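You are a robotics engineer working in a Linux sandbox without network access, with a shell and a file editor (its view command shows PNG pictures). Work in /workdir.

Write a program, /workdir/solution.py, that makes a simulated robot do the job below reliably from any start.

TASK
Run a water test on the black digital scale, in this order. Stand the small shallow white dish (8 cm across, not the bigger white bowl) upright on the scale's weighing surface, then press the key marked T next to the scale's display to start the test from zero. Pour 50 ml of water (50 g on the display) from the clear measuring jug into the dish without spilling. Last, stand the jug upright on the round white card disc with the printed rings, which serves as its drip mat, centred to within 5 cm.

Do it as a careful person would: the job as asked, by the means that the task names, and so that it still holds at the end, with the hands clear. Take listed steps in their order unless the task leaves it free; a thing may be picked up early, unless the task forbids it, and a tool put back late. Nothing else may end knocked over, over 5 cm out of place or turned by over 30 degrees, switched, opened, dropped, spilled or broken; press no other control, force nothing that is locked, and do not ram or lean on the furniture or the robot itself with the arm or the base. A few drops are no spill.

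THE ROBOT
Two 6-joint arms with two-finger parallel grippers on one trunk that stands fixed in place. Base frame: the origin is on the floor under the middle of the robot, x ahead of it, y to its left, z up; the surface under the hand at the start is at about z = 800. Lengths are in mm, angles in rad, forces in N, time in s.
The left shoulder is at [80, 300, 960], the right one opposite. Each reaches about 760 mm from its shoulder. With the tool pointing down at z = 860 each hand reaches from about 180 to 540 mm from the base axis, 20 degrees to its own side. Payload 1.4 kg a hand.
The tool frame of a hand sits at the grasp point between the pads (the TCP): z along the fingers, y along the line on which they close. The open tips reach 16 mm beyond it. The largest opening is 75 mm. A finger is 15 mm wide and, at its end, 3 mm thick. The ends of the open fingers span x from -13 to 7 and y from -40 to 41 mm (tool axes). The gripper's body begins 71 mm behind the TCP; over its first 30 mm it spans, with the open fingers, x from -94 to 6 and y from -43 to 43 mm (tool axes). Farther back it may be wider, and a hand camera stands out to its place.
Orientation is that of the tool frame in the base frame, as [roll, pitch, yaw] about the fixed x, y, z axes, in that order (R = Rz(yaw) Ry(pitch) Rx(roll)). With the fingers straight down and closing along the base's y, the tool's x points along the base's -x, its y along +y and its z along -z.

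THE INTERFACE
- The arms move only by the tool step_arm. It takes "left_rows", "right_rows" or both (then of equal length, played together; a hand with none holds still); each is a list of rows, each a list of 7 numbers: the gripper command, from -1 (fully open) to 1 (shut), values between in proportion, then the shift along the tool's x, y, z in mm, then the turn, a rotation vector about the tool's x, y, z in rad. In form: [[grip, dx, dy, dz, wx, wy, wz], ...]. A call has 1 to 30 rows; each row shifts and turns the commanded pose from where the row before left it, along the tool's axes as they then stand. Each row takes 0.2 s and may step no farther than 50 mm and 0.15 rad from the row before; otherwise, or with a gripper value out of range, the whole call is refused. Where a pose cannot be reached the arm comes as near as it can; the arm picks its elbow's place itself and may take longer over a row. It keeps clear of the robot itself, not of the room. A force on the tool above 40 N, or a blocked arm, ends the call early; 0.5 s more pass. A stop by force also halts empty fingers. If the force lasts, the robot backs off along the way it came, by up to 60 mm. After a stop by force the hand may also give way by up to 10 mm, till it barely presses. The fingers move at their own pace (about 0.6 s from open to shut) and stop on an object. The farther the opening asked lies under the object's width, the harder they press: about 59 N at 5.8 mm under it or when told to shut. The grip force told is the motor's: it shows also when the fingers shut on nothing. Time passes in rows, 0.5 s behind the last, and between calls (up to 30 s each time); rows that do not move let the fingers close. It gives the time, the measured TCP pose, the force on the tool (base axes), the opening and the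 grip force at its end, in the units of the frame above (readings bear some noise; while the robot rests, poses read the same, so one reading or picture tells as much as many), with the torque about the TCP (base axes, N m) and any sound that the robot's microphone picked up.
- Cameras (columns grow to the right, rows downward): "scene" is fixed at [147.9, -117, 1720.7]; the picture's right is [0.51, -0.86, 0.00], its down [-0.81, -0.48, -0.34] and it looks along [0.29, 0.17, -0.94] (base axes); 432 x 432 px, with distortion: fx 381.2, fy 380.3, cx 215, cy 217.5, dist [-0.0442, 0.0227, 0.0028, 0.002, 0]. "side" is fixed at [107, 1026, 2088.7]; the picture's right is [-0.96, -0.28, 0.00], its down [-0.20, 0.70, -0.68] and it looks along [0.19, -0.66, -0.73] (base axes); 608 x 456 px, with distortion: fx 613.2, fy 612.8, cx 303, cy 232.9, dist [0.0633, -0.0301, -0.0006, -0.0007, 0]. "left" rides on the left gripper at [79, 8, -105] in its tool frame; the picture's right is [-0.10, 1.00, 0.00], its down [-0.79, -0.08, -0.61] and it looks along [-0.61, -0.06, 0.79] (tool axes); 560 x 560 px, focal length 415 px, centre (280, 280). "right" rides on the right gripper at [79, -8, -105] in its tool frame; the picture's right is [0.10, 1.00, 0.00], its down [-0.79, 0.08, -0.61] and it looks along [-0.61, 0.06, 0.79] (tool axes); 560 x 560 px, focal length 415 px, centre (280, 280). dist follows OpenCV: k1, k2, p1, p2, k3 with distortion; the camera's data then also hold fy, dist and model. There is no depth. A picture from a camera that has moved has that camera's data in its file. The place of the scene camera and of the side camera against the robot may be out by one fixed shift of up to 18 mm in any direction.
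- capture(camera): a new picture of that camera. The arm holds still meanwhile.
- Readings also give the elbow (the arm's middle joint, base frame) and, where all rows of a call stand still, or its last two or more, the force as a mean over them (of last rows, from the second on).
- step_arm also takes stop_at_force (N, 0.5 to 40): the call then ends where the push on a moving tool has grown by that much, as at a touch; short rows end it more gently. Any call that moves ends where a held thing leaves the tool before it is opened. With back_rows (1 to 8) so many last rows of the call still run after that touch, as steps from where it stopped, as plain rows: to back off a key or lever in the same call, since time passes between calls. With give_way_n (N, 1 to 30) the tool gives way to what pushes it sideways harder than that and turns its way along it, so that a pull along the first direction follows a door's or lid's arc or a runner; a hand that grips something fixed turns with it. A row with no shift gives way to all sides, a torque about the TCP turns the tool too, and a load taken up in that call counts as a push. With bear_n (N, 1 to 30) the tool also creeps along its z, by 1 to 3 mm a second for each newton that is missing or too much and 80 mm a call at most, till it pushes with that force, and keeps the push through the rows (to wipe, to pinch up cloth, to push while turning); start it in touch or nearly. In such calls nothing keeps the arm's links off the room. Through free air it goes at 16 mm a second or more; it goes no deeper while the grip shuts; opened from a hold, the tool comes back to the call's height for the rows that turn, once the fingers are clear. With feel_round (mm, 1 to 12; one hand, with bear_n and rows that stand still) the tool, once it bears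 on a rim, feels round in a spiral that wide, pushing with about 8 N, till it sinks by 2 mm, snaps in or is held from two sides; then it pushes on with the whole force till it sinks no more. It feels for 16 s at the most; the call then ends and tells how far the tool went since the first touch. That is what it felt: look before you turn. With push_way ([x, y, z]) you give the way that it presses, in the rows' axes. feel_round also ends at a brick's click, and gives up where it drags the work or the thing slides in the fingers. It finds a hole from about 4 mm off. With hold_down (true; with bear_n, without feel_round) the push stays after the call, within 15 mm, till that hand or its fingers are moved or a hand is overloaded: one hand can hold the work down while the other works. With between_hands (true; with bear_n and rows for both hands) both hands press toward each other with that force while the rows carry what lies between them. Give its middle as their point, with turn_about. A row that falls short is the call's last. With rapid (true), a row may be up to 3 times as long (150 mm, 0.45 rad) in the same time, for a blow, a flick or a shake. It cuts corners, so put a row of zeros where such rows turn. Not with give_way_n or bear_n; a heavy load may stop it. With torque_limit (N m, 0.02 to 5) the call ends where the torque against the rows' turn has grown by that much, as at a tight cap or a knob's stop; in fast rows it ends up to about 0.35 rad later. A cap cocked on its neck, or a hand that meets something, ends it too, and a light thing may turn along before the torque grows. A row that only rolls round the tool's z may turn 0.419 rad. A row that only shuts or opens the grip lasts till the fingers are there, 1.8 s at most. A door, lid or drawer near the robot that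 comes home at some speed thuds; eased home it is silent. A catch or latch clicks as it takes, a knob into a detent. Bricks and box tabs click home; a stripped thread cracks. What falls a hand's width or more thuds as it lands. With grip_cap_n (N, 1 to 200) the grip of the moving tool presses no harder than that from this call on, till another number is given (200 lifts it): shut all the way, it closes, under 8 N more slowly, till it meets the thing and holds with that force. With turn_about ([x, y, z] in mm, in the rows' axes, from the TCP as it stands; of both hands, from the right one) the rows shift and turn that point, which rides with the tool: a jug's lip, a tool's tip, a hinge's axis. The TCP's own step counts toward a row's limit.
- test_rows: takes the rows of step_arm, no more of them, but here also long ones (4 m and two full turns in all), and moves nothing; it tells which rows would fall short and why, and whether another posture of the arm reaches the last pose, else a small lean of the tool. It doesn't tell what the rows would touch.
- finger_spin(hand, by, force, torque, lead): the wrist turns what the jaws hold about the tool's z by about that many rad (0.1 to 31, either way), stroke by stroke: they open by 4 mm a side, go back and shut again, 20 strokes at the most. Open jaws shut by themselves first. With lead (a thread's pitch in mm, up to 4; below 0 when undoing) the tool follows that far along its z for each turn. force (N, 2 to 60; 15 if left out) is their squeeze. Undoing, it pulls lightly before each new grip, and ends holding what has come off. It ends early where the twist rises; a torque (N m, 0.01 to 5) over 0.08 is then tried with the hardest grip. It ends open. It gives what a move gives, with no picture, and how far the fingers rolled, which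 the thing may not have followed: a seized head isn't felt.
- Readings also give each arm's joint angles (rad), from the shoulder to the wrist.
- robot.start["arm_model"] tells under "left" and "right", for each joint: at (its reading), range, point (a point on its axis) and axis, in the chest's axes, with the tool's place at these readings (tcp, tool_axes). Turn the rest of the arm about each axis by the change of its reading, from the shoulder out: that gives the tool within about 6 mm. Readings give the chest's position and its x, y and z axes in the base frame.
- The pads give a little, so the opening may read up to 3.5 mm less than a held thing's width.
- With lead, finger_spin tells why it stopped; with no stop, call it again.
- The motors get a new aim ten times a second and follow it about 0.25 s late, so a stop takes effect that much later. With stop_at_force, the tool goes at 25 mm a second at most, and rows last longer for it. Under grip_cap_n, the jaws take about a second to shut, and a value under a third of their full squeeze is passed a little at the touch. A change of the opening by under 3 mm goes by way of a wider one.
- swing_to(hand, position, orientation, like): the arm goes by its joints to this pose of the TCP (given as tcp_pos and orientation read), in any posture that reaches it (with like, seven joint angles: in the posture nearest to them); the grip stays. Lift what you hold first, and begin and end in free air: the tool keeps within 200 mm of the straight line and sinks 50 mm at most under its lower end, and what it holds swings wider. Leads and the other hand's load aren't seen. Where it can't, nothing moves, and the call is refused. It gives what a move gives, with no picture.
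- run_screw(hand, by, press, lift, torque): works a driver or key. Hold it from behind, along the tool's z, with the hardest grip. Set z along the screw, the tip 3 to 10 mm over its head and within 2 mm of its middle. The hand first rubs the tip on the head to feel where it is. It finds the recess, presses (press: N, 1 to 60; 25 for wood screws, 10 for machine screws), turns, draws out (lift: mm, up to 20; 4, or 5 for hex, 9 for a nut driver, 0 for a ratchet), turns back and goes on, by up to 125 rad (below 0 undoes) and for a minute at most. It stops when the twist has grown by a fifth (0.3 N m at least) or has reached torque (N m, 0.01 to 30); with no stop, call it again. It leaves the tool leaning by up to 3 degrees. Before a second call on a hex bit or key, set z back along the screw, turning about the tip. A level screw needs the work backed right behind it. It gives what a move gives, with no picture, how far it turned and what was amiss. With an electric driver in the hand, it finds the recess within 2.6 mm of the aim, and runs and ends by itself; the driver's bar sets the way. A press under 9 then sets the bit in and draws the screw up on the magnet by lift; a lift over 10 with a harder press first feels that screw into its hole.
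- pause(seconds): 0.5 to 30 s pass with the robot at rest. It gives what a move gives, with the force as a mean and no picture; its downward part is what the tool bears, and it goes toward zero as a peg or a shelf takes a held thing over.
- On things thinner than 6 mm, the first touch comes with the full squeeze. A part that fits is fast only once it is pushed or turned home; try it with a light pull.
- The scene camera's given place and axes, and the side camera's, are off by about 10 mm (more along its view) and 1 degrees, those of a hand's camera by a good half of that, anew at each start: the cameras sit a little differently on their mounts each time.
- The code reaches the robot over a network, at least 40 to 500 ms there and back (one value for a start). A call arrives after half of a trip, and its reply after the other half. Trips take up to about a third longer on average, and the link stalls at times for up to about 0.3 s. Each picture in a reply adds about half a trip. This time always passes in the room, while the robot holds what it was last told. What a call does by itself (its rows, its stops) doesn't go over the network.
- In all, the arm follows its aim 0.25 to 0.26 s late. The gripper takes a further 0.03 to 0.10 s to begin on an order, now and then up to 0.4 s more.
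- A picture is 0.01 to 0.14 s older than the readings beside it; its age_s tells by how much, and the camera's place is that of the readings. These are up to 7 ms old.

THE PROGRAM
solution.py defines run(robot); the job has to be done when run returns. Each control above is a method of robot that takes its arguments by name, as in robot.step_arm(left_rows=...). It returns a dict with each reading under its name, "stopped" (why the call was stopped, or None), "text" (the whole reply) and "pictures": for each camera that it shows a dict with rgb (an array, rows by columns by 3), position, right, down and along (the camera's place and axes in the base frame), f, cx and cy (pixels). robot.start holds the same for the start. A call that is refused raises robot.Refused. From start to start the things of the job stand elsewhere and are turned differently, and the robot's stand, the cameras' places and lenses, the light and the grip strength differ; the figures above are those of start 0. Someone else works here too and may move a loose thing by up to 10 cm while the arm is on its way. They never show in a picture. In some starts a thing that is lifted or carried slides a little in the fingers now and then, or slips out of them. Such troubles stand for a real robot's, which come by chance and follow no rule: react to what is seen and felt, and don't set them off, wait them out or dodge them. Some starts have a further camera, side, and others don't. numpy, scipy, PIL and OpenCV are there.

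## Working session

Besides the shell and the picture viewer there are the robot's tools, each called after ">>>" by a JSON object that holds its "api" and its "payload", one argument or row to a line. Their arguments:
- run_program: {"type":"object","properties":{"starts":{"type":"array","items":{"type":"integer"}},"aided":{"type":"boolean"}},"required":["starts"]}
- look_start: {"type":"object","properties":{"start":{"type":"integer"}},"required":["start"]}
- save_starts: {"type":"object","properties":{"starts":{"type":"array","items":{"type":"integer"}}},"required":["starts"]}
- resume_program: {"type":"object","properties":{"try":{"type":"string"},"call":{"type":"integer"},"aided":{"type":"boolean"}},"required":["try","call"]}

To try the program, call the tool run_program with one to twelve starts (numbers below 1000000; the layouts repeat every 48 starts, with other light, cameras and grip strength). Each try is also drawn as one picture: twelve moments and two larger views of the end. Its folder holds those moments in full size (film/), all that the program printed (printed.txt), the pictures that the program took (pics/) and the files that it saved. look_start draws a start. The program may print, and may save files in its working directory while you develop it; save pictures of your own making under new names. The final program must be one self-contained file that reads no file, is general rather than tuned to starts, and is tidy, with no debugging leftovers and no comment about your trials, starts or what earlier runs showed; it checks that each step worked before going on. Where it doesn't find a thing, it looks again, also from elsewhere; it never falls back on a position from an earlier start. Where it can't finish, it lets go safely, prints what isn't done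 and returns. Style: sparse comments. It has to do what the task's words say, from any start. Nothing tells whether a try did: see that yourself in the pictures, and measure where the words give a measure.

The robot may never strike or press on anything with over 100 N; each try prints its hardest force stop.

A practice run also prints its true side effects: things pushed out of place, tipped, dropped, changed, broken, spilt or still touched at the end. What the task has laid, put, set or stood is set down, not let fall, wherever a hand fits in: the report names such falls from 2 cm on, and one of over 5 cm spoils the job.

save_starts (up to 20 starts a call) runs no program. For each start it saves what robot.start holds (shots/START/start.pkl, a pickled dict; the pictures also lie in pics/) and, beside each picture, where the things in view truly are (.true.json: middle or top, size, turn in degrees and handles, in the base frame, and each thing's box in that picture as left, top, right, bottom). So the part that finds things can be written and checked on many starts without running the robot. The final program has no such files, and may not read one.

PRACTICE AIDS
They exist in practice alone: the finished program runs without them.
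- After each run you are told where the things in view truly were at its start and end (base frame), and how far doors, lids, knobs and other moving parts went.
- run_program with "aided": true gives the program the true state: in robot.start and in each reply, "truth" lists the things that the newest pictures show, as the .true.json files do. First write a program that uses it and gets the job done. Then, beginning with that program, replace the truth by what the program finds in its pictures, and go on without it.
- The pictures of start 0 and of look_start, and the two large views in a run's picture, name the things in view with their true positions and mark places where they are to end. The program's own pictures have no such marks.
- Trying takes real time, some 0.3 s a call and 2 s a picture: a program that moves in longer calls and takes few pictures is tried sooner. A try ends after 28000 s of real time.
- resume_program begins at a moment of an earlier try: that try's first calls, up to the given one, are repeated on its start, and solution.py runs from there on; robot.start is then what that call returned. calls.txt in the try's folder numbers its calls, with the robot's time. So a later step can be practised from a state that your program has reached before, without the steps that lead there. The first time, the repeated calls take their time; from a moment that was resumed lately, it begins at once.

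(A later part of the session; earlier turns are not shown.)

```bash
cd /workdir; ls; ls dev dev/parts; cat dev/build.sh; cat dev/parts/a_geometry.py; cat dev/parts/b_arm.py
```

```text
dev
pics
runs
shots
solution.py
start0
dev:
__pycache__
anchor.py
build.sh
cal1.py
cal2.py
cal3.py
cal4.py
cal5.py
cal6.py
cal7.py
cal8.py
cal9.py
cals.pkl
common.py
det1.py
fit1.py
geo.py
glyphs.pkl
kin0.py
lcd.py
lcd0.py
lib.py
links.pkl
m.png
m0.png
m1.png
m2.png
m3.png
mont.py
o0
o1
ov.py
parts
pm.py
reach.py
reach2.py
sfm.py
shape.py
sol.py
surv.py
sv.py
tips.pkl
tips.py
truecams.pkl

dev/parts:
a_geometry.py
b_arm.py
c_view.py
d_things.py
z_run.py
cd /workdir/dev/parts; cat [a-y]_*.py > ../sol.py
"""Water test: stand the dish on the scale, tare, pour 50 g from the jug, stand the jug on its mat.

Lengths are in mm and poses are 4 x 4 matrices. The left arm handles the dish and the key and
watches the pour; the right arm handles the jug.
"""
import itertools
import time

import cv2
import numpy as np
from numpy.linalg import inv, norm
from scipy.optimize import least_squares
from scipy.spatial.transform import Rotation

TABLE = 800.0
X, Y, Z = 0, 1, 2


class Failure(Exception):
    """A step that cannot be completed."""


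# ---------------------------------------------------------------- geometry

def shift(x=0.0, y=0.0, z=0.0):
    x, y, z = np.broadcast_arrays(x, y, z)
    pose = np.tile(np.eye(4), x.shape + (1, 1))
    pose[..., :3, 3] = np.stack([x, y, z], -1)
    return pose


def turn(axis, degrees):
    angle = np.radians(np.asarray(degrees, float))
    i, j = (axis + 1) % 3, (axis + 2) % 3
    pose = np.tile(np.eye(4), angle.shape + (1, 1))
    pose[..., i, i] = pose[..., j, j] = np.cos(angle)
    pose[..., j, i], pose[..., i, j] = np.sin(angle), -np.sin(angle)
    return pose


def twist(step):
    """Pose from a shift and a rotation vector in degrees."""
    pose = shift(*step[:3])
    pose[:3, :3] = Rotation.from_rotvec(step[3:], degrees=True).as_matrix()
    return pose


def rotvec(pose):
    return Rotation.from_matrix(pose[..., :3, :3]).as_rotvec()


def origin(pose):
    return pose[..., :3, 3]


def heading(vector):
    return np.degrees(np.arctan2(vector[..., 1], vector[..., 0]))


def wrap(degrees):
    return (degrees + 180) % 360 - 180


def apply(pose, points):
    points = np.asarray(points, float)
    if points.ndim == 1:
        return pose[..., :3, :3] @ points + origin(pose)
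    return points @ np.swapaxes(pose[..., :3, :3], -1, -2) + origin(pose)[..., None, :]


def pointing(azimuth, down, roll=0.0):
    """Tool orientation with the fingers toward an azimuth, `down` degrees below the horizon."""
    return turn(Z, azimuth) @ turn(Y, 90 + np.asarray(down)) @ turn(Z, roll)


def between(a, b, share):
    pose = a @ twist(np.r_[0, 0, 0, np.degrees(rotvec(inv(a) @ b)) * share])
    pose[:3, 3] = origin(a) + (origin(b) - origin(a)) * share
    return pose


def grid(*axes):
    return np.array(list(itertools.product(*axes)), float).T


def circle(radius, z, degrees=np.arange(0, 360, 10)):
    angle = np.radians(degrees)
    return np.column_stack([radius * np.cos(angle), radius * np.sin(angle), z + 0 * angle])


# ---------------------------------------------------------------- arms

SIDE = {"left": 1, "right": -1}
JOINT_AXES = [Z, Y, Y, Y, X, Z]
LINKS = [(20, 0, 0), (0, 0, 264), (-60, 0, 245), (0, 0, 74), (0, 0, 0), (44, 0, 166.3)]
JOINT_LOW = np.degrees([-2.58, -1.535, 0.035, -1.535, -1.535, -2.059])
JOINT_HIGH = np.degrees([2.58, 2.059, 3.054, 1.535, 1.535, 2.059])
LINK_WEIGHTS = [(1, (0, 0, 130), 12.8), (2, (-40, 0, 130), 8.8), (3, (0, 0, 50), 3.9),
                (4, (-20, 0, 0), 3.4), (5, (10, 0, 80), 6.9)]  # link, place, N
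SOFTNESS = np.degrees(1 / np.array([80, 80, 80, 10, 10, 10]))  # degrees per N m, seen by the motors
FLEX = np.array([0, 0.06, 0.25, 0.1, 0.6, 0.1])  # degrees per N m, not seen by the motors
FRICTION = np.array([0.17, 0.46, 0.53, 0.34, 0.33, 0.32])  # degrees
BACKLASH = np.array([0.15, 0.11, 0.03, 0.0, 0.06, 0.01])
SHOULDER = {hand: np.array([60.0, 300.0 * side, 960.0]) for hand, side in SIDE.items()}
HOME = np.array([0, 26.8, 93.3, 60, 0, 0])
FULL_GAP = 75.0
TIP = 16.0


def chain(shoulder, joints):
    """Frames of the six joints, then of the tool."""
    pose, frames = shift(*shoulder), []
    for k, link in enumerate(LINKS):
        frames.append(pose @ turn(JOINT_AXES[k], joints[..., k]))
        pose = frames[-1] @ shift(*link)
    return frames + [pose]


def forward(shoulder, joints):
    return chain(shoulder, joints)[-1]


def solve(shoulder, pose):
    """Joint angles for tool poses, and the room left to the limits (below 0: out of reach)."""
    wrist = apply(pose, np.negative(LINKS[5])) - shoulder
    yaw = heading(wrist)
    axes = turn(Z, -yaw) @ pose
    pitch = (np.arctan2(axes[..., 0, 2], axes[..., 2, 2]) + 0.6) % (2 * np.pi) - 0.6
    out = norm(wrist[..., :2], axis=-1) - LINKS[0][0] - LINKS[3][2] * np.sin(pitch)
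    up = wrist[..., 2] - LINKS[3][2] * np.cos(pitch)
    upper, fore, span = LINKS[1][2], norm(LINKS[2]), np.hypot(out, up)
    bend = np.arccos(np.clip((span ** 2 - upper ** 2 - fore ** 2) / (2 * upper * fore), -1, 1))
    lift = np.arctan2(out, up) - np.arctan2(fore * np.sin(bend), upper + fore * np.cos(bend))
    elbow = bend - np.arctan2(LINKS[2][0], LINKS[2][2])
    joints = np.degrees(np.stack([
        np.radians(yaw), lift, elbow, pitch - lift - elbow,
        np.arcsin(np.clip(-axes[..., 1, 2], -1, 1)),
        np.arctan2(axes[..., 1, 0], axes[..., 1, 1])], -1))
    room = np.minimum(joints - JOINT_LOW, JOINT_HIGH - joints).min(-1)
    return joints, np.minimum(room, (upper + fore - span) / 2)


def gravity_torque(frames, weights):
    torque = np.zeros(6)
    for link, place, weight in weights:
        for k in range(min(link + 1, 6)):
            lever = (apply(frames[link], place) - origin(frames[k])) / 1000
            axis = frames[k][:3, JOINT_AXES[k]]
            torque[k] += weight * (lever[0] * axis[1] - lever[1] * axis[0])
    return torque


def hand_parts(gap):
    """Corners of the two fingers and of the gripper's body, in the tool frame."""
    outline = [(3, 17, 3), (-9, 17, 3), (3, -5, 7), (-29, -5, 7), (3, -20, 12), (-43, -20, 12),
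               (3, -50, 30), (-72, -50, 30), (-95, -55, 12)]
    finger = np.array([(x, gap / 2 + y, z) for x, z, thick in outline for y in (0, thick)])
    return finger, finger * [1, -1, 1], grid((-105, -50, 6), (-55, 0, 55), (-55, -90)).T


def camera_pose(position, right, down, along):
    pose = shift(*position)
    pose[:3, :3] = Rotation.from_matrix(np.column_stack([right, down, along])).as_matrix()
    return pose


def nominal_mount(hand):
    s = SIDE[hand]
    return camera_pose((79, 7.8 * s, -105.2), (-0.0985 * s, 0.9951, 0),
                       (-0.7875, -0.078 * s, -0.6115), (-0.6085, -0.0602 * s, 0.7913))


def true_geometry(hand, errors):
    """Shoulder, joint offsets and camera mount. The offsets leave the TCP in place near HOME."""
    drift = origin(forward(SHOULDER[hand], HOME + errors[:6]) - forward(SHOULDER[hand], HOME))
    return SHOULDER[hand] - drift + errors[12:], errors[:6], nominal_mount(hand) @ twist(errors[6:12])


class Arm:
    """One arm. Poses are true ones: joint offsets, sag and friction are allowed for here."""

    HOME_TORQUE = gravity_torque(chain(np.zeros(3), HOME), LINK_WEIGHTS)

    def __init__(self, robot, hand):
        self.robot, self.hand, self.reply = robot, hand, robot.start
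        self.shoulder, self.offset, self.mount = true_geometry(hand, np.zeros(15))
        self.trim, self.sense, self.bend = np.zeros((3, 6))
        self.aim = self.sent = self.reading()
        self.wanted = self.joints
        self.opening = FULL_GAP
        self.weight, self.weight_at = 0.0, np.zeros(3)

    def reading(self):
        pose = shift(*self.reply[self.hand + "_tcp_pos"])
        pose[:3, :3] = Rotation.from_euler("xyz", self.reply[self.hand + "_orientation"]).as_matrix()
        return pose

    @property
    def gap(self):
        return self.reply[self.hand + "_finger_gap"]

    @property
    def joints(self):
        return solve(SHOULDER[self.hand], self.reading())[0] + self.bend + self.offset

    @property
    def pose(self):
        return forward(self.shoulder, self.joints)

    def solve(self, pose):
        return solve(self.shoulder, pose)[0]

    def room(self, pose):
        return solve(self.shoulder, pose)[1]

    def adopt(self, errors):
        joints = self.solve(self.aim) - self.offset
        self.shoulder, self.offset, self.mount = true_geometry(self.hand, errors)
        self.aim = forward(self.shoulder, joints + self.offset)

    def spheres(self, pose, gap):
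        """Centres and radii that outline the hand, its camera and the forearm."""
        corners = np.vstack(hand_parts(gap))
        bulk = np.array([(*origin(self.mount) + [2, 0, -9], 17), (45, 0, -114, 10), (10, 0, -114, 12),
                         (-44, 0, -120, 32), (-44, 0, -166, 40), (-90, 0, -166, 40)])
        forearm = apply(chain(self.shoulder, self.solve(pose))[2], np.linspace((-60, 0, 0), LINKS[2], 6))
        centres = np.concatenate([apply(pose, np.vstack([corners, bulk[:, :3]])), forearm], -2)
        return centres, np.r_[np.zeros(len(corners)), bulk[:, 3], np.full(6, 40.0)]

    def command(self, pose, weight):
        """The pose to ask for so that the tool truly gets to `pose`."""
        joints = self.solve(pose)
        frames = chain(self.shoulder, joints)
        load = gravity_torque(frames, [(6, self.weight_at, weight)])
        wanted = joints - self.offset + self.trim
        self.sense = np.clip(self.sense + (wanted - self.wanted) / 0.2, -1, 1)
        self.wanted = wanted
        self.bend = FLEX * (load + gravity_torque(frames, LINK_WEIGHTS) - self.HOME_TORQUE) - BACKLASH * self.sense
        asked = wanted - self.bend - SOFTNESS * load + FRICTION * self.sense
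        return forward(SHOULDER[self.hand], np.clip(asked, JOINT_LOW + [1, 1, 16, 0.5, 0.5, 0.5], JOINT_HIGH - 0.5))

    def follow(self, poses, weight=None, **options):
        """Play one row a pose, easing the load over to `weight`. Returns why it stopped, if so."""
        weights = np.linspace(self.weight, self.weight if weight is None else weight, len(poses) + 1)
        rows = []
        for pose, load in zip(poses, weights[1:]):
            command = self.command(pose, load)
            step = inv(self.sent) @ command
            count = int(max(norm(origin(step)) / 48, norm(rotvec(step)) / 0.145)) + 1
            stations = [between(self.sent, command, k / count) for k in range(count + 1)]
            for step in inv(stations[:-1]) @ stations[1:]:
                rows.append([1 - 2 * self.opening / FULL_GAP, *origin(step).tolist(), *rotvec(step).tolist()])
            self.sent = command
        self.aim, self.weight = poses[-1], weights[-1]
        for first in range(0, len(rows), 30):
            self.reply = self.robot.step_arm(**{self.hand + "_rows": rows[first:first + 30]}, **options)
            if self.reply["stopped"]:
                self.sent, self.aim, self.trim = self.reading(), self.pose, np.zeros(6)
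                return self.reply["stopped"]
        return None

    def hold(self, rows=2, **options):
        return self.follow([self.aim] * rows, **options)

    def set_opening(self, opening, rows=4, **options):
        self.opening = opening
        return self.hold(rows, **options)

    def line(self, *targets, pace=25.0, **options):
        """Straight moves at `pace` mm a row."""
        stations, poses = [self.aim, *targets], []
        for a, b in zip(stations, stations[1:]):
            count = int(max(norm(origin(b) - origin(a)), 280 * norm(rotvec(inv(a) @ b))) / pace) + 1
            poses += [between(a, b, (k + 1) / count) for k in range(count)]
        return self.follow(poses, **options)

    def sweep(self, *stations):
        """Tool poses on the way through the stations, with the joints turning evenly."""
        poses = []
        for a, b in zip(stations, stations[1:]):
            start, end = self.solve(a), self.solve(b)
            count = int(np.max(np.abs(end - start) / [4, 4, 4, 6, 6, 7])) + 1
            poses += list(forward(self.shoulder, np.linspace(start, end, count + 1)[1:]))
        return poses

    def correct(self):
        self.trim = np.clip(self.trim + 0.7 * (self.solve(self.aim) - self.joints), -3, 3)

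    def settle(self, tolerance=1.5, tries=4):
        for _ in range(tries):
            if norm(origin(self.pose) - origin(self.aim)) < tolerance:
                break
            self.correct()
            self.hold(1)

    def raised(self, pose, height):
        """The pose at another height, leaning outward no more than the wrist needs."""
        outward = turn(Z, heading(origin(pose) - self.shoulder))
        options = outward @ turn(Y, -np.arange(0.0, 70.0, 2.0)) @ inv(outward) @ pose
        options[:, :3, 3] = *origin(pose)[:2], height
        return options[np.argmax(np.minimum(self.room(options), 4))]
```

```bash
cd /workdir; cat dev/parts/c_view.py; cat dev/parts/d_things.py
```

```text
# ---------------------------------------------------------------- pictures

FINGERTIPS = np.array([[4.0, 40.0, TIP], [4.0, -40.0, TIP]])


def sample(image, pixels):
    """Image values at pixel places of any shape; 0 outside."""
    flat = pixels.reshape(-1, 2).astype(np.float32)
    padded = np.resize(flat, (-(-len(flat) // 512), 512, 2))
    values = cv2.remap(image, padded, None, cv2.INTER_LINEAR)
    return values.reshape(-1, *image.shape[2:])[:len(flat)].reshape(*pixels.shape[:-1], *image.shape[2:])


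def sheet(pose, half_x, half_y, step):
    """Points of a flat patch, laid out as a picture with x up and y to the left."""
    xs, ys = (np.arange(half - step / 2, -half, -step) for half in (half_x, half_y))
    return apply(pose, grid(xs, ys, [0]).T).reshape(len(xs), len(ys), 3)


def finger_mask(mount, gap, project, shape):
    """1 where the hand's own fingers do not hide the picture."""
    mask = np.ones(shape, np.uint8)
    for part in hand_parts(gap):
        pixels = project(apply(inv(mount), part))
        cv2.fillConvexPoly(mask, cv2.convexHull(pixels.astype(np.int32)), 0)
    return cv2.erode(mask, np.ones((25, 25), np.uint8), borderValue=1)


class View:
    """A picture with the place of its camera."""

    def __init__(self, picture, arm=None):
        self.rgb, self.arm = np.asarray(picture["rgb"], np.float32), arm
        self.focal = np.array([picture["f"], picture.get("fy", picture["f"])])
        self.centre = np.array([picture["cx"], picture["cy"]])
        self.distortion = picture.get("dist")
        self.given = camera_pose(*(picture[name] for name in ("position", "right", "down", "along")))
        self.free = np.ones(self.rgb.shape[:2], np.uint8)
        if arm:
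            self.joints = arm.joints - arm.offset
            self.free = finger_mask(arm.mount, arm.gap, self.lens, self.free.shape)
        self.slopes = {}

    @property
    def camera(self):
        if not self.arm:
            return self.given
        return forward(self.arm.shoulder, self.joints + self.arm.offset) @ self.arm.mount

    def lens(self, local):
        flat = local[..., :2] / np.maximum(local[..., 2:], 1.0)
        if self.distortion is not None:
            k1, k2, p1, p2, k3 = self.distortion
            x, y = flat[..., :1], flat[..., 1:]
            r = np.minimum(x * x + y * y, 1.0)
            flat = flat * (1 + r * (k1 + r * (k2 + r * k3))) + np.concatenate(
                [2 * p1 * x * y + p2 * (r + 2 * x * x), 2 * p2 * x * y + p1 * (r + 2 * y * y)], -1)
        return np.clip(flat * self.focal + self.centre, -5000, 5000)

    def project(self, points):
        return self.lens(apply(inv(self.camera), points))

    def colours(self, points):
        """Colours at points in the room, and whether the picture shows them."""
        pixels = self.project(points)
        return sample(self.rgb, pixels), sample(self.free, pixels) > 0

    def slope(self, mix, blur):
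        """Gradient of a mix of the log colours, squashed so that any clear edge is near 1."""
        if (mix, blur) not in self.slopes:
            image = np.log(cv2.GaussianBlur(self.rgb, (0, 0), blur) + 12) @ np.float32(mix)
            slope = np.dstack(np.gradient(image)[::-1]) * np.float32(2.5 * blur)
            self.slopes[mix, blur] = slope / (norm(slope, axis=-1, keepdims=True) + np.float32(0.08))
        return self.slopes[mix, blur]


def wooden(colours):
    red, green, blue = np.moveaxis(colours, -1, 0)
    return (red > 1.22 * blue) & (red > green) & (green > blue) & (red > 50)


def fingertip_pixels(views):
    """Where the tips of the open fingers show; they are what stays dark in all the pictures."""
    image = np.percentile([view.rgb.mean(-1) for view in views], 75, axis=0)
    dark = (image < 0.55 * np.median(image[:180])).astype(np.uint8)
    labels = cv2.connectedComponents(cv2.morphologyEx(dark, cv2.MORPH_OPEN, np.ones((3, 3), np.uint8))[:330])[1]
    tips = []
    for pad in apply(inv(nominal_mount(views[0].arm.hand)), FINGERTIPS * [1, 1.1, -0.6]):
        column, row = views[0].lens(pad).astype(int)
        window = labels[row - 15:row + 15, column - 25:column + 25]
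        rows, columns = np.nonzero(labels == np.bincount(window[window > 0], minlength=1).argmax())
        tips.append((columns[rows < rows.min() + 6].mean(), rows.min()))
    return np.array(tips)


class Calibration:
    """Finds the joint offsets and camera mounts that make the bench's grain agree in all views."""

    AREA = sheet(shift(550, 0, TABLE), 320, 520, 1.0)
    SPREAD = np.tile([0.5, 0.3, 0.4, 2.5, 2.5, 2.5, 4, 4, 8, 0.4, 0.4, 0.4, 1.5, 1.5, 1.5], 2)

    def __init__(self, arms):
        self.arms, self.values = arms, np.zeros(30)
        self.views, self.features, self.links, self.tips = [], [], [], {}

    def add(self, view):
        colours, shown = view.colours(self.AREA)
        near = norm(self.AREA - origin(view.camera), axis=-1) < 620
        mask = cv2.erode((shown & near & wooden(colours)).astype(np.uint8), np.ones((11, 11), np.uint8))
        grain = np.log(colours.mean(-1) + 5)
        grain = np.clip(128 + 900 * (grain - cv2.GaussianBlur(grain, (0, 0), 8)), 0, 255)
        keys, codes = cv2.SIFT_create(contrastThreshold=0.008).detectAndCompute(grain.astype(np.uint8), mask)
        if len(keys) < 30:
            return
        points = sample(self.AREA, np.array([key.pt for key in keys]))
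        rays = apply(inv(view.camera), points)
        rays /= rays[:, 2:]
        for index, (other_points, other_rays, other_codes) in enumerate(self.features):
            pairs = np.array([(m.queryIdx, m.trainIdx) for m, second in
                              cv2.BFMatcher().knnMatch(codes, other_codes, k=2)
                              if m.distance < 0.8 * second.distance], int).reshape(-1, 2)
            pairs = pairs[norm(points[pairs[:, 0]] - other_points[pairs[:, 1]], axis=1) < 110]
            if len(pairs) < 14:
                continue
            agree = cv2.findHomography(points[pairs[:, 0], :2], other_points[pairs[:, 1], :2], cv2.RANSAC, 1.2)[1]
            pairs = pairs[np.flatnonzero(agree)]
            if len(pairs) >= 14:
                pairs = pairs[np.linspace(0, len(pairs) - 1, min(len(pairs), 30)).astype(int)]
                self.links += [(len(self.views), index, *rays[a], *other_rays[b]) for a, b in pairs]
        self.views.append(view)
        self.features.append((points, rays, codes))

    def fit(self):
        """Updates the arms; returns the typical disagreement that is left, in pixels."""
        links = np.array(self.links)
        ends = [(links[:, 0].astype(int), links[:, 2:5]), (links[:, 1].astype(int), links[:, 5:8])]
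        joints = np.array([view.joints for view in self.views])
        is_left = np.array([view.arm.hand == "left" for view in self.views])[:, None, None]

        def geometries(values):
            return [true_geometry(hand, part) for hand, part in zip(SIDE, values.reshape(2, -1))]

        def misses(values):
            cameras = np.where(is_left, *(forward(shoulder, joints + offset) @ mount
                                          for shoulder, offset, mount in geometries(values)))
            result = []
            for (a, ray), (b, other_ray) in (ends, ends[::-1]):
                way = np.einsum("nij,nj->ni", cameras[a, :3, :3], ray)
                point = origin(cameras[a]) + way * ((TABLE - cameras[a, 2, 3]) / way[:, 2])[:, None]
                local = np.einsum("nji,nj->ni", cameras[b, :3, :3], point - origin(cameras[b]))
                result.append((local[:, :2] / local[:, 2:] - other_ray[:, :2]) * self.views[0].focal)
            return np.vstack(result)

        def residuals(values, weight):
            tips = [self.views[0].lens(apply(inv(mount), FINGERTIPS)) - self.tips[hand]
                    for hand, (_, _, mount) in zip(SIDE, geometries(values))]
            return np.r_[(misses(values) * weight).ravel(), 2 * np.arcsinh(np.ravel(tips) / 2), values / self.SPREAD]

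        for reach in (30, 10, 3, 1.5, 1.5):
            weight = 0.2 / np.hypot(1, norm(misses(self.values), axis=1, keepdims=True) / reach)
            self.values = least_squares(residuals, self.values, args=(weight,), x_scale=self.SPREAD, max_nfev=4).x
        for hand, part in zip(SIDE, self.values.reshape(2, -1)):
            self.arms[hand].adopt(part)
        return np.median(norm(misses(self.values), axis=1))


# ---------------------------------------------------------------- things
# An edge is three points: one on it, one further along it, and one on the side that is higher
# in the thing's colour mix.

PALE = (-0.7, 0.0, 1.0)
BRIGHT = (0.5, 0.5, 0.0)


def polyline(points, inside):
    points = np.asarray(points, float)
    middles = (points[1:] + points[:-1]) / 2
    return np.stack([middles, points[1:], middles + inside(middles)], 1)


def ring(radius, z, sign=1, count=36):
    return polyline(circle(radius, z, np.linspace(0, 360, count + 1)), lambda p: p * [-0.05 * sign, -0.05 * sign, 0])


def rectangle(x, half_x, half_y, z, sign, counts):
    edges = []
    for side in (1, -1):
        edges.append(polyline(np.linspace((side * half_x, -0.9 * half_y, z), (side * half_x, 0.9 * half_y, z),
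                                          counts[0] + 1), lambda p: np.array([-side * sign, 0, 0])))
        edges.append(polyline(np.linspace((-0.9 * half_x, side * half_y, z), (0.9 * half_x, side * half_y, z),
                                          counts[1] + 1), lambda p: np.array([0, -side * sign, 0])))
    return np.vstack(edges) + [x, 0, 0]


def flanks(low, high, radii, eye, count, widen=1.0):
    """The two outline edges of a cone, widened along y, as seen from `eye` (one a pose)."""
    low, high, stretch = np.array(low, float), np.array(high, float), np.array([1, widen, 1])
    length = norm(high - low)
    axis, sight = (high - low) / length, eye / stretch - low
    along = (sight @ axis)[:, None]
    distance = norm(sight - along * axis, axis=-1, keepdims=True) + 1e-6
    toward = (sight - along * axis) / distance
    cosine = np.clip((radii[0] + (radii[1] - radii[0]) * along / length) / distance, -1, 1)
    edges = []
    for side in (1, -1):
        out = cosine * toward + side * np.sqrt(1 - cosine ** 2) * np.cross(axis, toward)
        points = np.linspace(low + out * radii[0], high + out * radii[1], count + 1, axis=1)
        middles = (points[:, 1:] + points[:, :-1]) / 2
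        edges.append(np.stack([middles, points[:, 1:], middles - out[:, None]], 2))
    return np.concatenate(edges, 1) * stretch


class Thing:
    """Something with a known outline. Its pose has the origin under its middle."""

    mix, turns, height, least = PALE, [0], 0.0, 0.5

    def __init__(self):
        self.pose = None

    def edges(self, eye, detailed):
        raise NotImplementedError

    def evidence(self, view, poses, blur_mm, detailed):
        """Summed edge response and the number of edge points in sight, for each pose."""
        camera = view.camera
        edges = self.edges(apply(inv(poses), origin(camera)), detailed)
        local = apply(inv(camera) @ poses, edges.reshape(*edges.shape[:-3], -1, 3))
        point, ahead, inside = np.moveaxis(view.lens(local).reshape(len(poses), -1, 3, 2), 2, 0)
        normal = (ahead - point)[..., ::-1] * [1, -1]
        normal *= (np.sign(np.sum(normal * (inside - point), -1)) / (norm(normal, axis=-1) + 1e-9))[..., None]
        pixels = blur_mm * view.focal[0] / np.median(norm(local[:, 0], axis=-1))
        slope = view.slope(self.mix, 2 ** (np.clip(round(2 * np.log2(pixels)), 0, 7) / 2))
        shown = sample(view.free, point) > 0
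        return np.sum(np.sum(sample(slope, point) * normal, -1) * shown, -1), shown.sum(-1), point.shape[1]

    def score(self, views, poses, blur_mm, detailed=True):
        total, shown, count = np.zeros(len(poses)), np.zeros(len(poses)), 1
        for view in views:
            pixels = view.project(apply(poses, (0, 0, self.height / 2)))
            near = np.flatnonzero(np.all(np.abs(pixels - view.centre) < view.centre + 80, -1))
            for part in np.array_split(near, len(near) // 4000 + 1) if len(near) else []:
                response, seen, count = self.evidence(view, poses[part], blur_mm, detailed)
                total[part] += response
                shown[part] += seen
        return total / np.maximum(shown, 0.7 * count)

    def refine(self, views, pose, moves, stages=((4, 4), (2, 2), (1, 1), (1, 0.3))):
        """Climbs the score; `moves(size)` gives the small motions that are allowed."""
        for blur_mm, size in stages:
            for _ in range(10):
                poses = pose @ moves(size)
                scores = self.score(views, poses, blur_mm)
                pose = poses[np.argmax(scores)]
                if np.argmax(scores) == 0:
                    break
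        return pose, (scores.max() + self.score(views, pose[None], 2.5, False)[0]) / 2

    def slides(self, size):
        x, y, yaw = grid(*[(0, -size, size)] * 2, (0, -size, size) if len(self.turns) > 1 else (0,))
        return shift(x, y) @ turn(Z, 0.8 * yaw)

    def orient(self, views, pose):
        return pose

    def search(self, views, centre, reach, level=TABLE):
        """The best match standing within `reach` (x, y) of `centre`, and its score."""
        x, y, yaw = grid(*(np.arange(-r, r + 1, 8) + c for r, c in zip(reach, centre)), self.turns)
        poses = shift(x, y, level) @ turn(Z, yaw)
        scores, found = self.score(views, poses, 5, False), []
        for _ in range(4):
            pose = poses[np.argmax(scores)]
            scores[norm(origin(poses) - origin(pose), axis=-1) < 25] = -1
            found.append(self.refine(views, self.orient(views, pose), self.slides))
        self.found=found
        return max(found, key=lambda match: match[1])


class Dish(Thing):
    name, height, radius = "dish", 30.0, 42.0
    RIM = ring(radius, height - 1, count=48)

    def edges(self, eye, detailed):
        return self.RIM


class Disc(Thing):
    name, height, radius = "disc", 2.0, 46.5
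    RINGS = np.vstack([ring(radius, height), ring(15.5, height, -1, 30)])

    def edges(self, eye, detailed):
        return self.RINGS


class Scale(Thing):
    name, height, mix, turns = "scale", 18.0, BRIGHT, np.arange(0, 360, 10)
    HALF = np.array([110.0, 84.0])
    PAN, KEY, DISPLAY = np.array([18.0, 0, 18]), np.array([-86.0, -55, 21]), np.array([-85.0, 0, 18])
    WINDOW = rectangle(DISPLAY[0], 12.25, 30.25, height, 1, (10, 6))
    BODY = np.vstack([WINDOW[::2], rectangle(0, *HALF, 12, -1, (5, 6))])

    def edges(self, eye, detailed):
        return self.WINDOW if detailed else self.BODY


class Jug(Thing):
    """The handle is on the +x side and the spout on the -x side."""

    name, height, radius, mix, least = "jug", 145.5, 59.5, (-0.9, 0.0, 1.0), 0.33
    BASE_RADIUS, HANDLE = 50.5, 95.0
    LIP = np.array([-72.0, 0, 145])

    def edges(self, eye, detailed):
        angles = np.arange(0, 361, 6 if detailed else 15)
        spout = detailed * 12.5 * np.exp(-((angles - 180) / 17.0) ** 2)
        rim = polyline(circle(self.radius + spout, self.height, angles), lambda p: p * [-0.002, -0.002, -0.03])
        foot = polyline(circle(self.BASE_RADIUS, 3.5, np.linspace(-70, 70, 13 if detailed else 7)),
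                        lambda p: p * [-0.02, -0.02, 0])
        parts = [np.broadcast_to(rim, (len(eye), *rim.shape)),
                 apply(turn(Z, heading(eye)), foot.reshape(-1, 3)).reshape(len(eye), -1, 3, 3),
                 flanks((0, 0, 5), (0, 0, 140), (self.BASE_RADIUS, self.radius), eye, 16 if detailed else 8)]
        if detailed:
            parts += [flanks((self.HANDLE, 0, 40), (self.HANDLE, 0, 122), (6.5, 6.5), eye, 10, 1.62),
                      flanks((62, 0, 134), (86, 0, 133), (6.5, 6.5), eye, 5, 1.62)]
        return np.concatenate(parts, 1)

    def slides(self, size):
        x, y, yaw = grid(*[(0, -size, size)] * 3)
        return shift(x, y) @ turn(Z, 0.8 * yaw)

    def orient(self, views, pose):
        poses = pose @ self.slides(2.5)[::3]
        pose = poses[np.argmax(self.score(views, poses, 2.5, False))]
        poses = pose @ turn(Z, np.arange(0, 360, 2.5))
        return poses[np.argmax(self.score(views, poses, 2.5))]
```

```bash
cd /workdir; cat dev/parts/z_run.py; cat dev/sv.py; cat dev/lcd.py; cat dev/common.py; cat dev/mont.py dev/pm.py
```

```text
SURVEY = [(300, 290, 1060, 0, 78, 0), (330, 250, 1070, -35, 70, -85), (380, 270, 1060, -5, 62, -25),
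          (470, 230, 1060, -25, 55, 10), (400, 150, 1050, -55, 62, -20), (430, 150, 1050, 0, 62, 100),
          (330, 170, 1060, -25, 72, 65)]
PARK = np.array([0, -45, 108, 78, 0, 0.0])
def survey_pose(hand, x, y, z, azimuth, down, roll):
    s = SIDE[hand]
    return shift(x, y * s, z) @ pointing(azimuth * s, down, roll * s)
def run(robot):
    import pickle
    arms = {h: Arm(robot, h) for h in SIDE}
    for a in arms.values():
        if a.hand == 'left' and a.joints[0] > 5:
            a.follow(a.sweep(a.aim, forward(a.hand, a.joints * [0, 1, 1, 1, 1, 0])))
        z = origin(a.aim)[2]
        a.line(*[a.raised(a.aim, h) for h in np.linspace(z, 1040, 7)[1:]])
        a.follow(a.sweep(a.aim, forward(a.hand, PARK)))
    out = [robot.capture(camera='scene')]
    for a in arms.values():
        for s in SURVEY:
            a.follow(a.sweep(a.aim, survey_pose(a.hand, *s)));a.hold(2)
            r = robot.capture(camera=a.hand);r['reply'] = {k:v for k,v in a.reply.items()};r['aim']=a.aim;out.append(r)
        a.follow(a.sweep(a.aim, forward(a.hand, PARK)))
    pickle.dump((robot.start, out), open('survey.pkl', 'wb'))
import pickle,glob,numpy as np
from common import save,montage
STARTS=[50,53,55,57,60,61,67,71,75,87,92,94]
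def survey(s): return pickle.load(open(f'/workdir/runs/015_start{s}/survey.pkl','rb'))
def rgb(r): return list(r['pictures'].values())[0]['rgb']
import sol
class Rb: pass
def views(s,cal=None):
    st,out=survey(s);rb=Rb();rb.start=st;arms={h:sol.Arm(rb,h) for h in sol.SIDE}
    V=[]
    for r in out[1:]:
        h=list(r['pictures'])[0];a=arms[h]
        if len(V)%7==0: a.command(sol.forward(a.shoulder,np.array([0,-45,108,78,0,0.])),0)
        a.command(r['aim'],0);a.reply=r['reply'];V.append(sol.View(r['pictures'][h],a))
    if cal is not None:
        for h,p in zip(sol.SIDE,cal.reshape(2,-1)): arms[h].adopt(p)
    T={}
    for r in [st]+out:
        for t in r.get('truth') or []: T.setdefault(t['name'],t)
    return arms,sol.View(out[0]['pictures']['scene']),V,T,out

def truepose(T,n):
    if n=='dish': return sol.shift(*T['dip dish']['centre'][:2],800)
    if n=='disc': return sol.shift(*T['braiding disc']['centre'][:2],800)
    if n=='scale':
        t=T['kitchen scale pan'];c=t.get('centre') or t.get('top');return sol.shift(*c[:2],800)@sol.turn(2,t['yaw']+90)@sol.shift(-18,0,0)
    t=T['measuring jug'];return sol.shift(*t['centre'][:2],800)@sol.turn(2,t['yaw'])@sol.shift(-14.7,0,0)
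def err(P,Q): return np.r_[(P-Q)[:2,3],sol.wrap(sol.heading(P[:3,0])-sol.heading(Q[:3,0]))]
def draw(v,th,P,im=None,k=1,col=(0,255,0)):
    import cv2
    if im is None: im=cv2.resize(v.rgb.astype(np.uint8),None,fx=k,fy=k,interpolation=cv2.INTER_CUBIC)
    e=th.edges(sol.apply(np.linalg.inv(P[None]),v.camera[:3,3]),True).reshape(-1,3,3)[:,0]
    for p in v.project(sol.apply(P,e)): cv2.circle(im,tuple(((p+.5)*k*16-8).astype(int)),12,col,-1,shift=4)
    return im
from lib import *
def Kof(p): return np.array([[p['f'],0,p['cx']],[0,p.get('fy',p['f']),p['cy']],[0,0,1]])
def proj(C,K,P):
    c=(np.asarray(P,float)-C[:3,3])@C[:3,:3]; return c[...,:2]/c[...,2:]*[K[0,0],K[1,1]]+K[:2,2]
def sheet(p,O,w,h,res):
    u,v=np.meshgrid(np.arange(-w/2,w/2,res)+res/2,np.arange(-h/2,h/2,res)+res/2)
    P=np.array(O)+np.dstack([-v,-u,0*u]);uv=proj(p['C'],Kof(p),P).astype(np.float32)
    return cv2.remap(p['rgb'].astype(np.float32),uv[...,0],uv[...,1],cv2.INTER_CUBIC)
def ink(p,O):
    o=sheet(p,O,100,50,.25);g=o[...,1]
    m=((g>0.5*(np.percentile(g[60:140,120:280],70)+np.percentile(g,15)))&(g>o[...,0])).astype(np.uint8)
    c=cv2.convexHull(max(cv2.findContours(m,0,1)[0],key=cv2.contourArea))
    b=cv2.boxPoints(cv2.minAreaRect(c));b=b[np.argsort(np.arctan2(*(b-b.mean(0)).T[::-1]))]
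    H=cv2.getPerspectiveTransform(b,np.float32([[0,0],[241,0],[241,97],[0,97]]))
    g=cv2.warpPerspective(g,H,(242,98))
    bg=cv2.GaussianBlur(cv2.dilate(g,np.ones((25,25))),(0,0),6);k=1-g/bg
    return np.clip((k-.1)/(np.percentile(k[5:-5,5:-5],97)-.1),0,1)
if __name__=='__main__':
    from geo import pic
    from common import save,montage
    vals=dict(zip(range(11,25),[0,5,7,16,22,34,39,53,60,78,85,91,93,92]))
    I={v:ink(pic(f'../runs/012_start0/e{k}.pkl'),(555,40,818)) for k,v in vals.items()}
    G={d:[] for d in '0123456789'};adv=47.6
    for v,im in I.items():
        s=str(v)
        for i,d in enumerate(s):
            cx=81.5+adv*(i-(len(s)-1)/2)
            G[d].append(cv2.getRectSubPix(im,(48,72),(cx,41.5)))
    save('m.png',montage([np.uint8(255*np.pad(g,2)) for d in G for g in (G[d]+[np.zeros((72,48))]*5)[:5]],25))
    gl={d:np.round(cv2.resize(np.mean(G[d],0),(12,18),interpolation=cv2.INTER_AREA)) for d in G}
    for r in range(18): print('  '.join(''.join('#' if x else '.' for x in gl[d][r]) for d in G))
    pickle.dump({d:np.mean(G[d],0) for d in G},open('glyphs.pkl','wb'))
    for v in(0,60): print(np.flatnonzero(np.diff((I[v][8:-4].max(0)>.5).astype(int))),np.flatnonzero(np.diff((I[v][:,130:-8].max(1)>.5).astype(int))))
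GL=pickle.load(open('/workdir/dev/glyphs.pkl','rb'))
def read(p,O):
    im=np.pad(ink(p,O),8).astype(np.float32);best=(-1,None)
    for n in(1,2,3):
        s='';sc=[]
        for i in range(n):
            cx=8+81.5+47.6*(i-(n-1)/2);w=cv2.getRectSubPix(im,(56,80),(cx,8+41.5))
            c={d:cv2.matchTemplate(w,g.astype(np.float32),cv2.TM_CCOEFF_NORMED).max() for d,g in GL.items()}
            d=max(c,key=c.get);s+=d;sc.append(c[d])
        if min(sc)>0.8 or min(sc)>best[0]: best=(min(sc),int(s))
    return best[1],round(float(best[0]),2)
import pickle, json, numpy as np, cv2
def load(s):
    return pickle.load(open(f'/workdir/shots/{s}/start.pkl','rb'))
def truth(s):
    d={}
    import glob
    for f in sorted(glob.glob(f'/workdir/shots/{s}/pics/*.true.json')):
        for t in json.load(open(f))['things']:
            d.setdefault(t['name'],t)
    return d
def montage(ims, cols, labels=None):
    h=max(i.shape[0] for i in ims); w=max(i.shape[1] for i in ims)
    rows=(len(ims)+cols-1)//cols
    M=np.zeros((rows*h,cols*w,3),np.uint8)
    for k,i in enumerate(ims):
        if i.ndim==2: i=np.dstack([i]*3)
        i=i.copy()
        if labels is not None: cv2.putText(i,str(labels[k]),(3,16),0,0.55,(255,255,0),2)
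        M[k//cols*h:k//cols*h+i.shape[0],k%cols*w:k%cols*w+i.shape[1]]=i
    return M
def save(p,im): cv2.imwrite(p,im[...,::-1] if im.ndim==3 else im)
import sys,glob,os
from common import *
# usage: mont.py cols size files...
cols=int(sys.argv[1]);size=int(sys.argv[2]);fs=sys.argv[3:]
ims=[]
for f in fs:
    im=cv2.imread(f)[...,::-1];k=size/max(im.shape[:2])
    ims.append(cv2.resize(im,None,fx=k,fy=k,interpolation=cv2.INTER_AREA if k<1 else cv2.INTER_CUBIC))
save('/workdir/dev/m.png',montage(ims,cols,[os.path.basename(f)[:-4] for f in fs]))
import sys,glob,os
from common import *
cols=int(sys.argv[1]);size=int(sys.argv[2]);fs=sys.argv[3:]
ims=[]
for f in fs:
    im=list(pickle.load(open(f,'rb'))['pictures'].values())[0]['rgb'];k=size/max(im.shape[:2])
    ims.append(cv2.resize(im,None,fx=k,fy=k,interpolation=cv2.INTER_AREA if k<1 else cv2.INTER_CUBIC))
save('/workdir/dev/m.png',montage(ims,cols,[os.path.basename(f)[:-4] for f in fs]))
```

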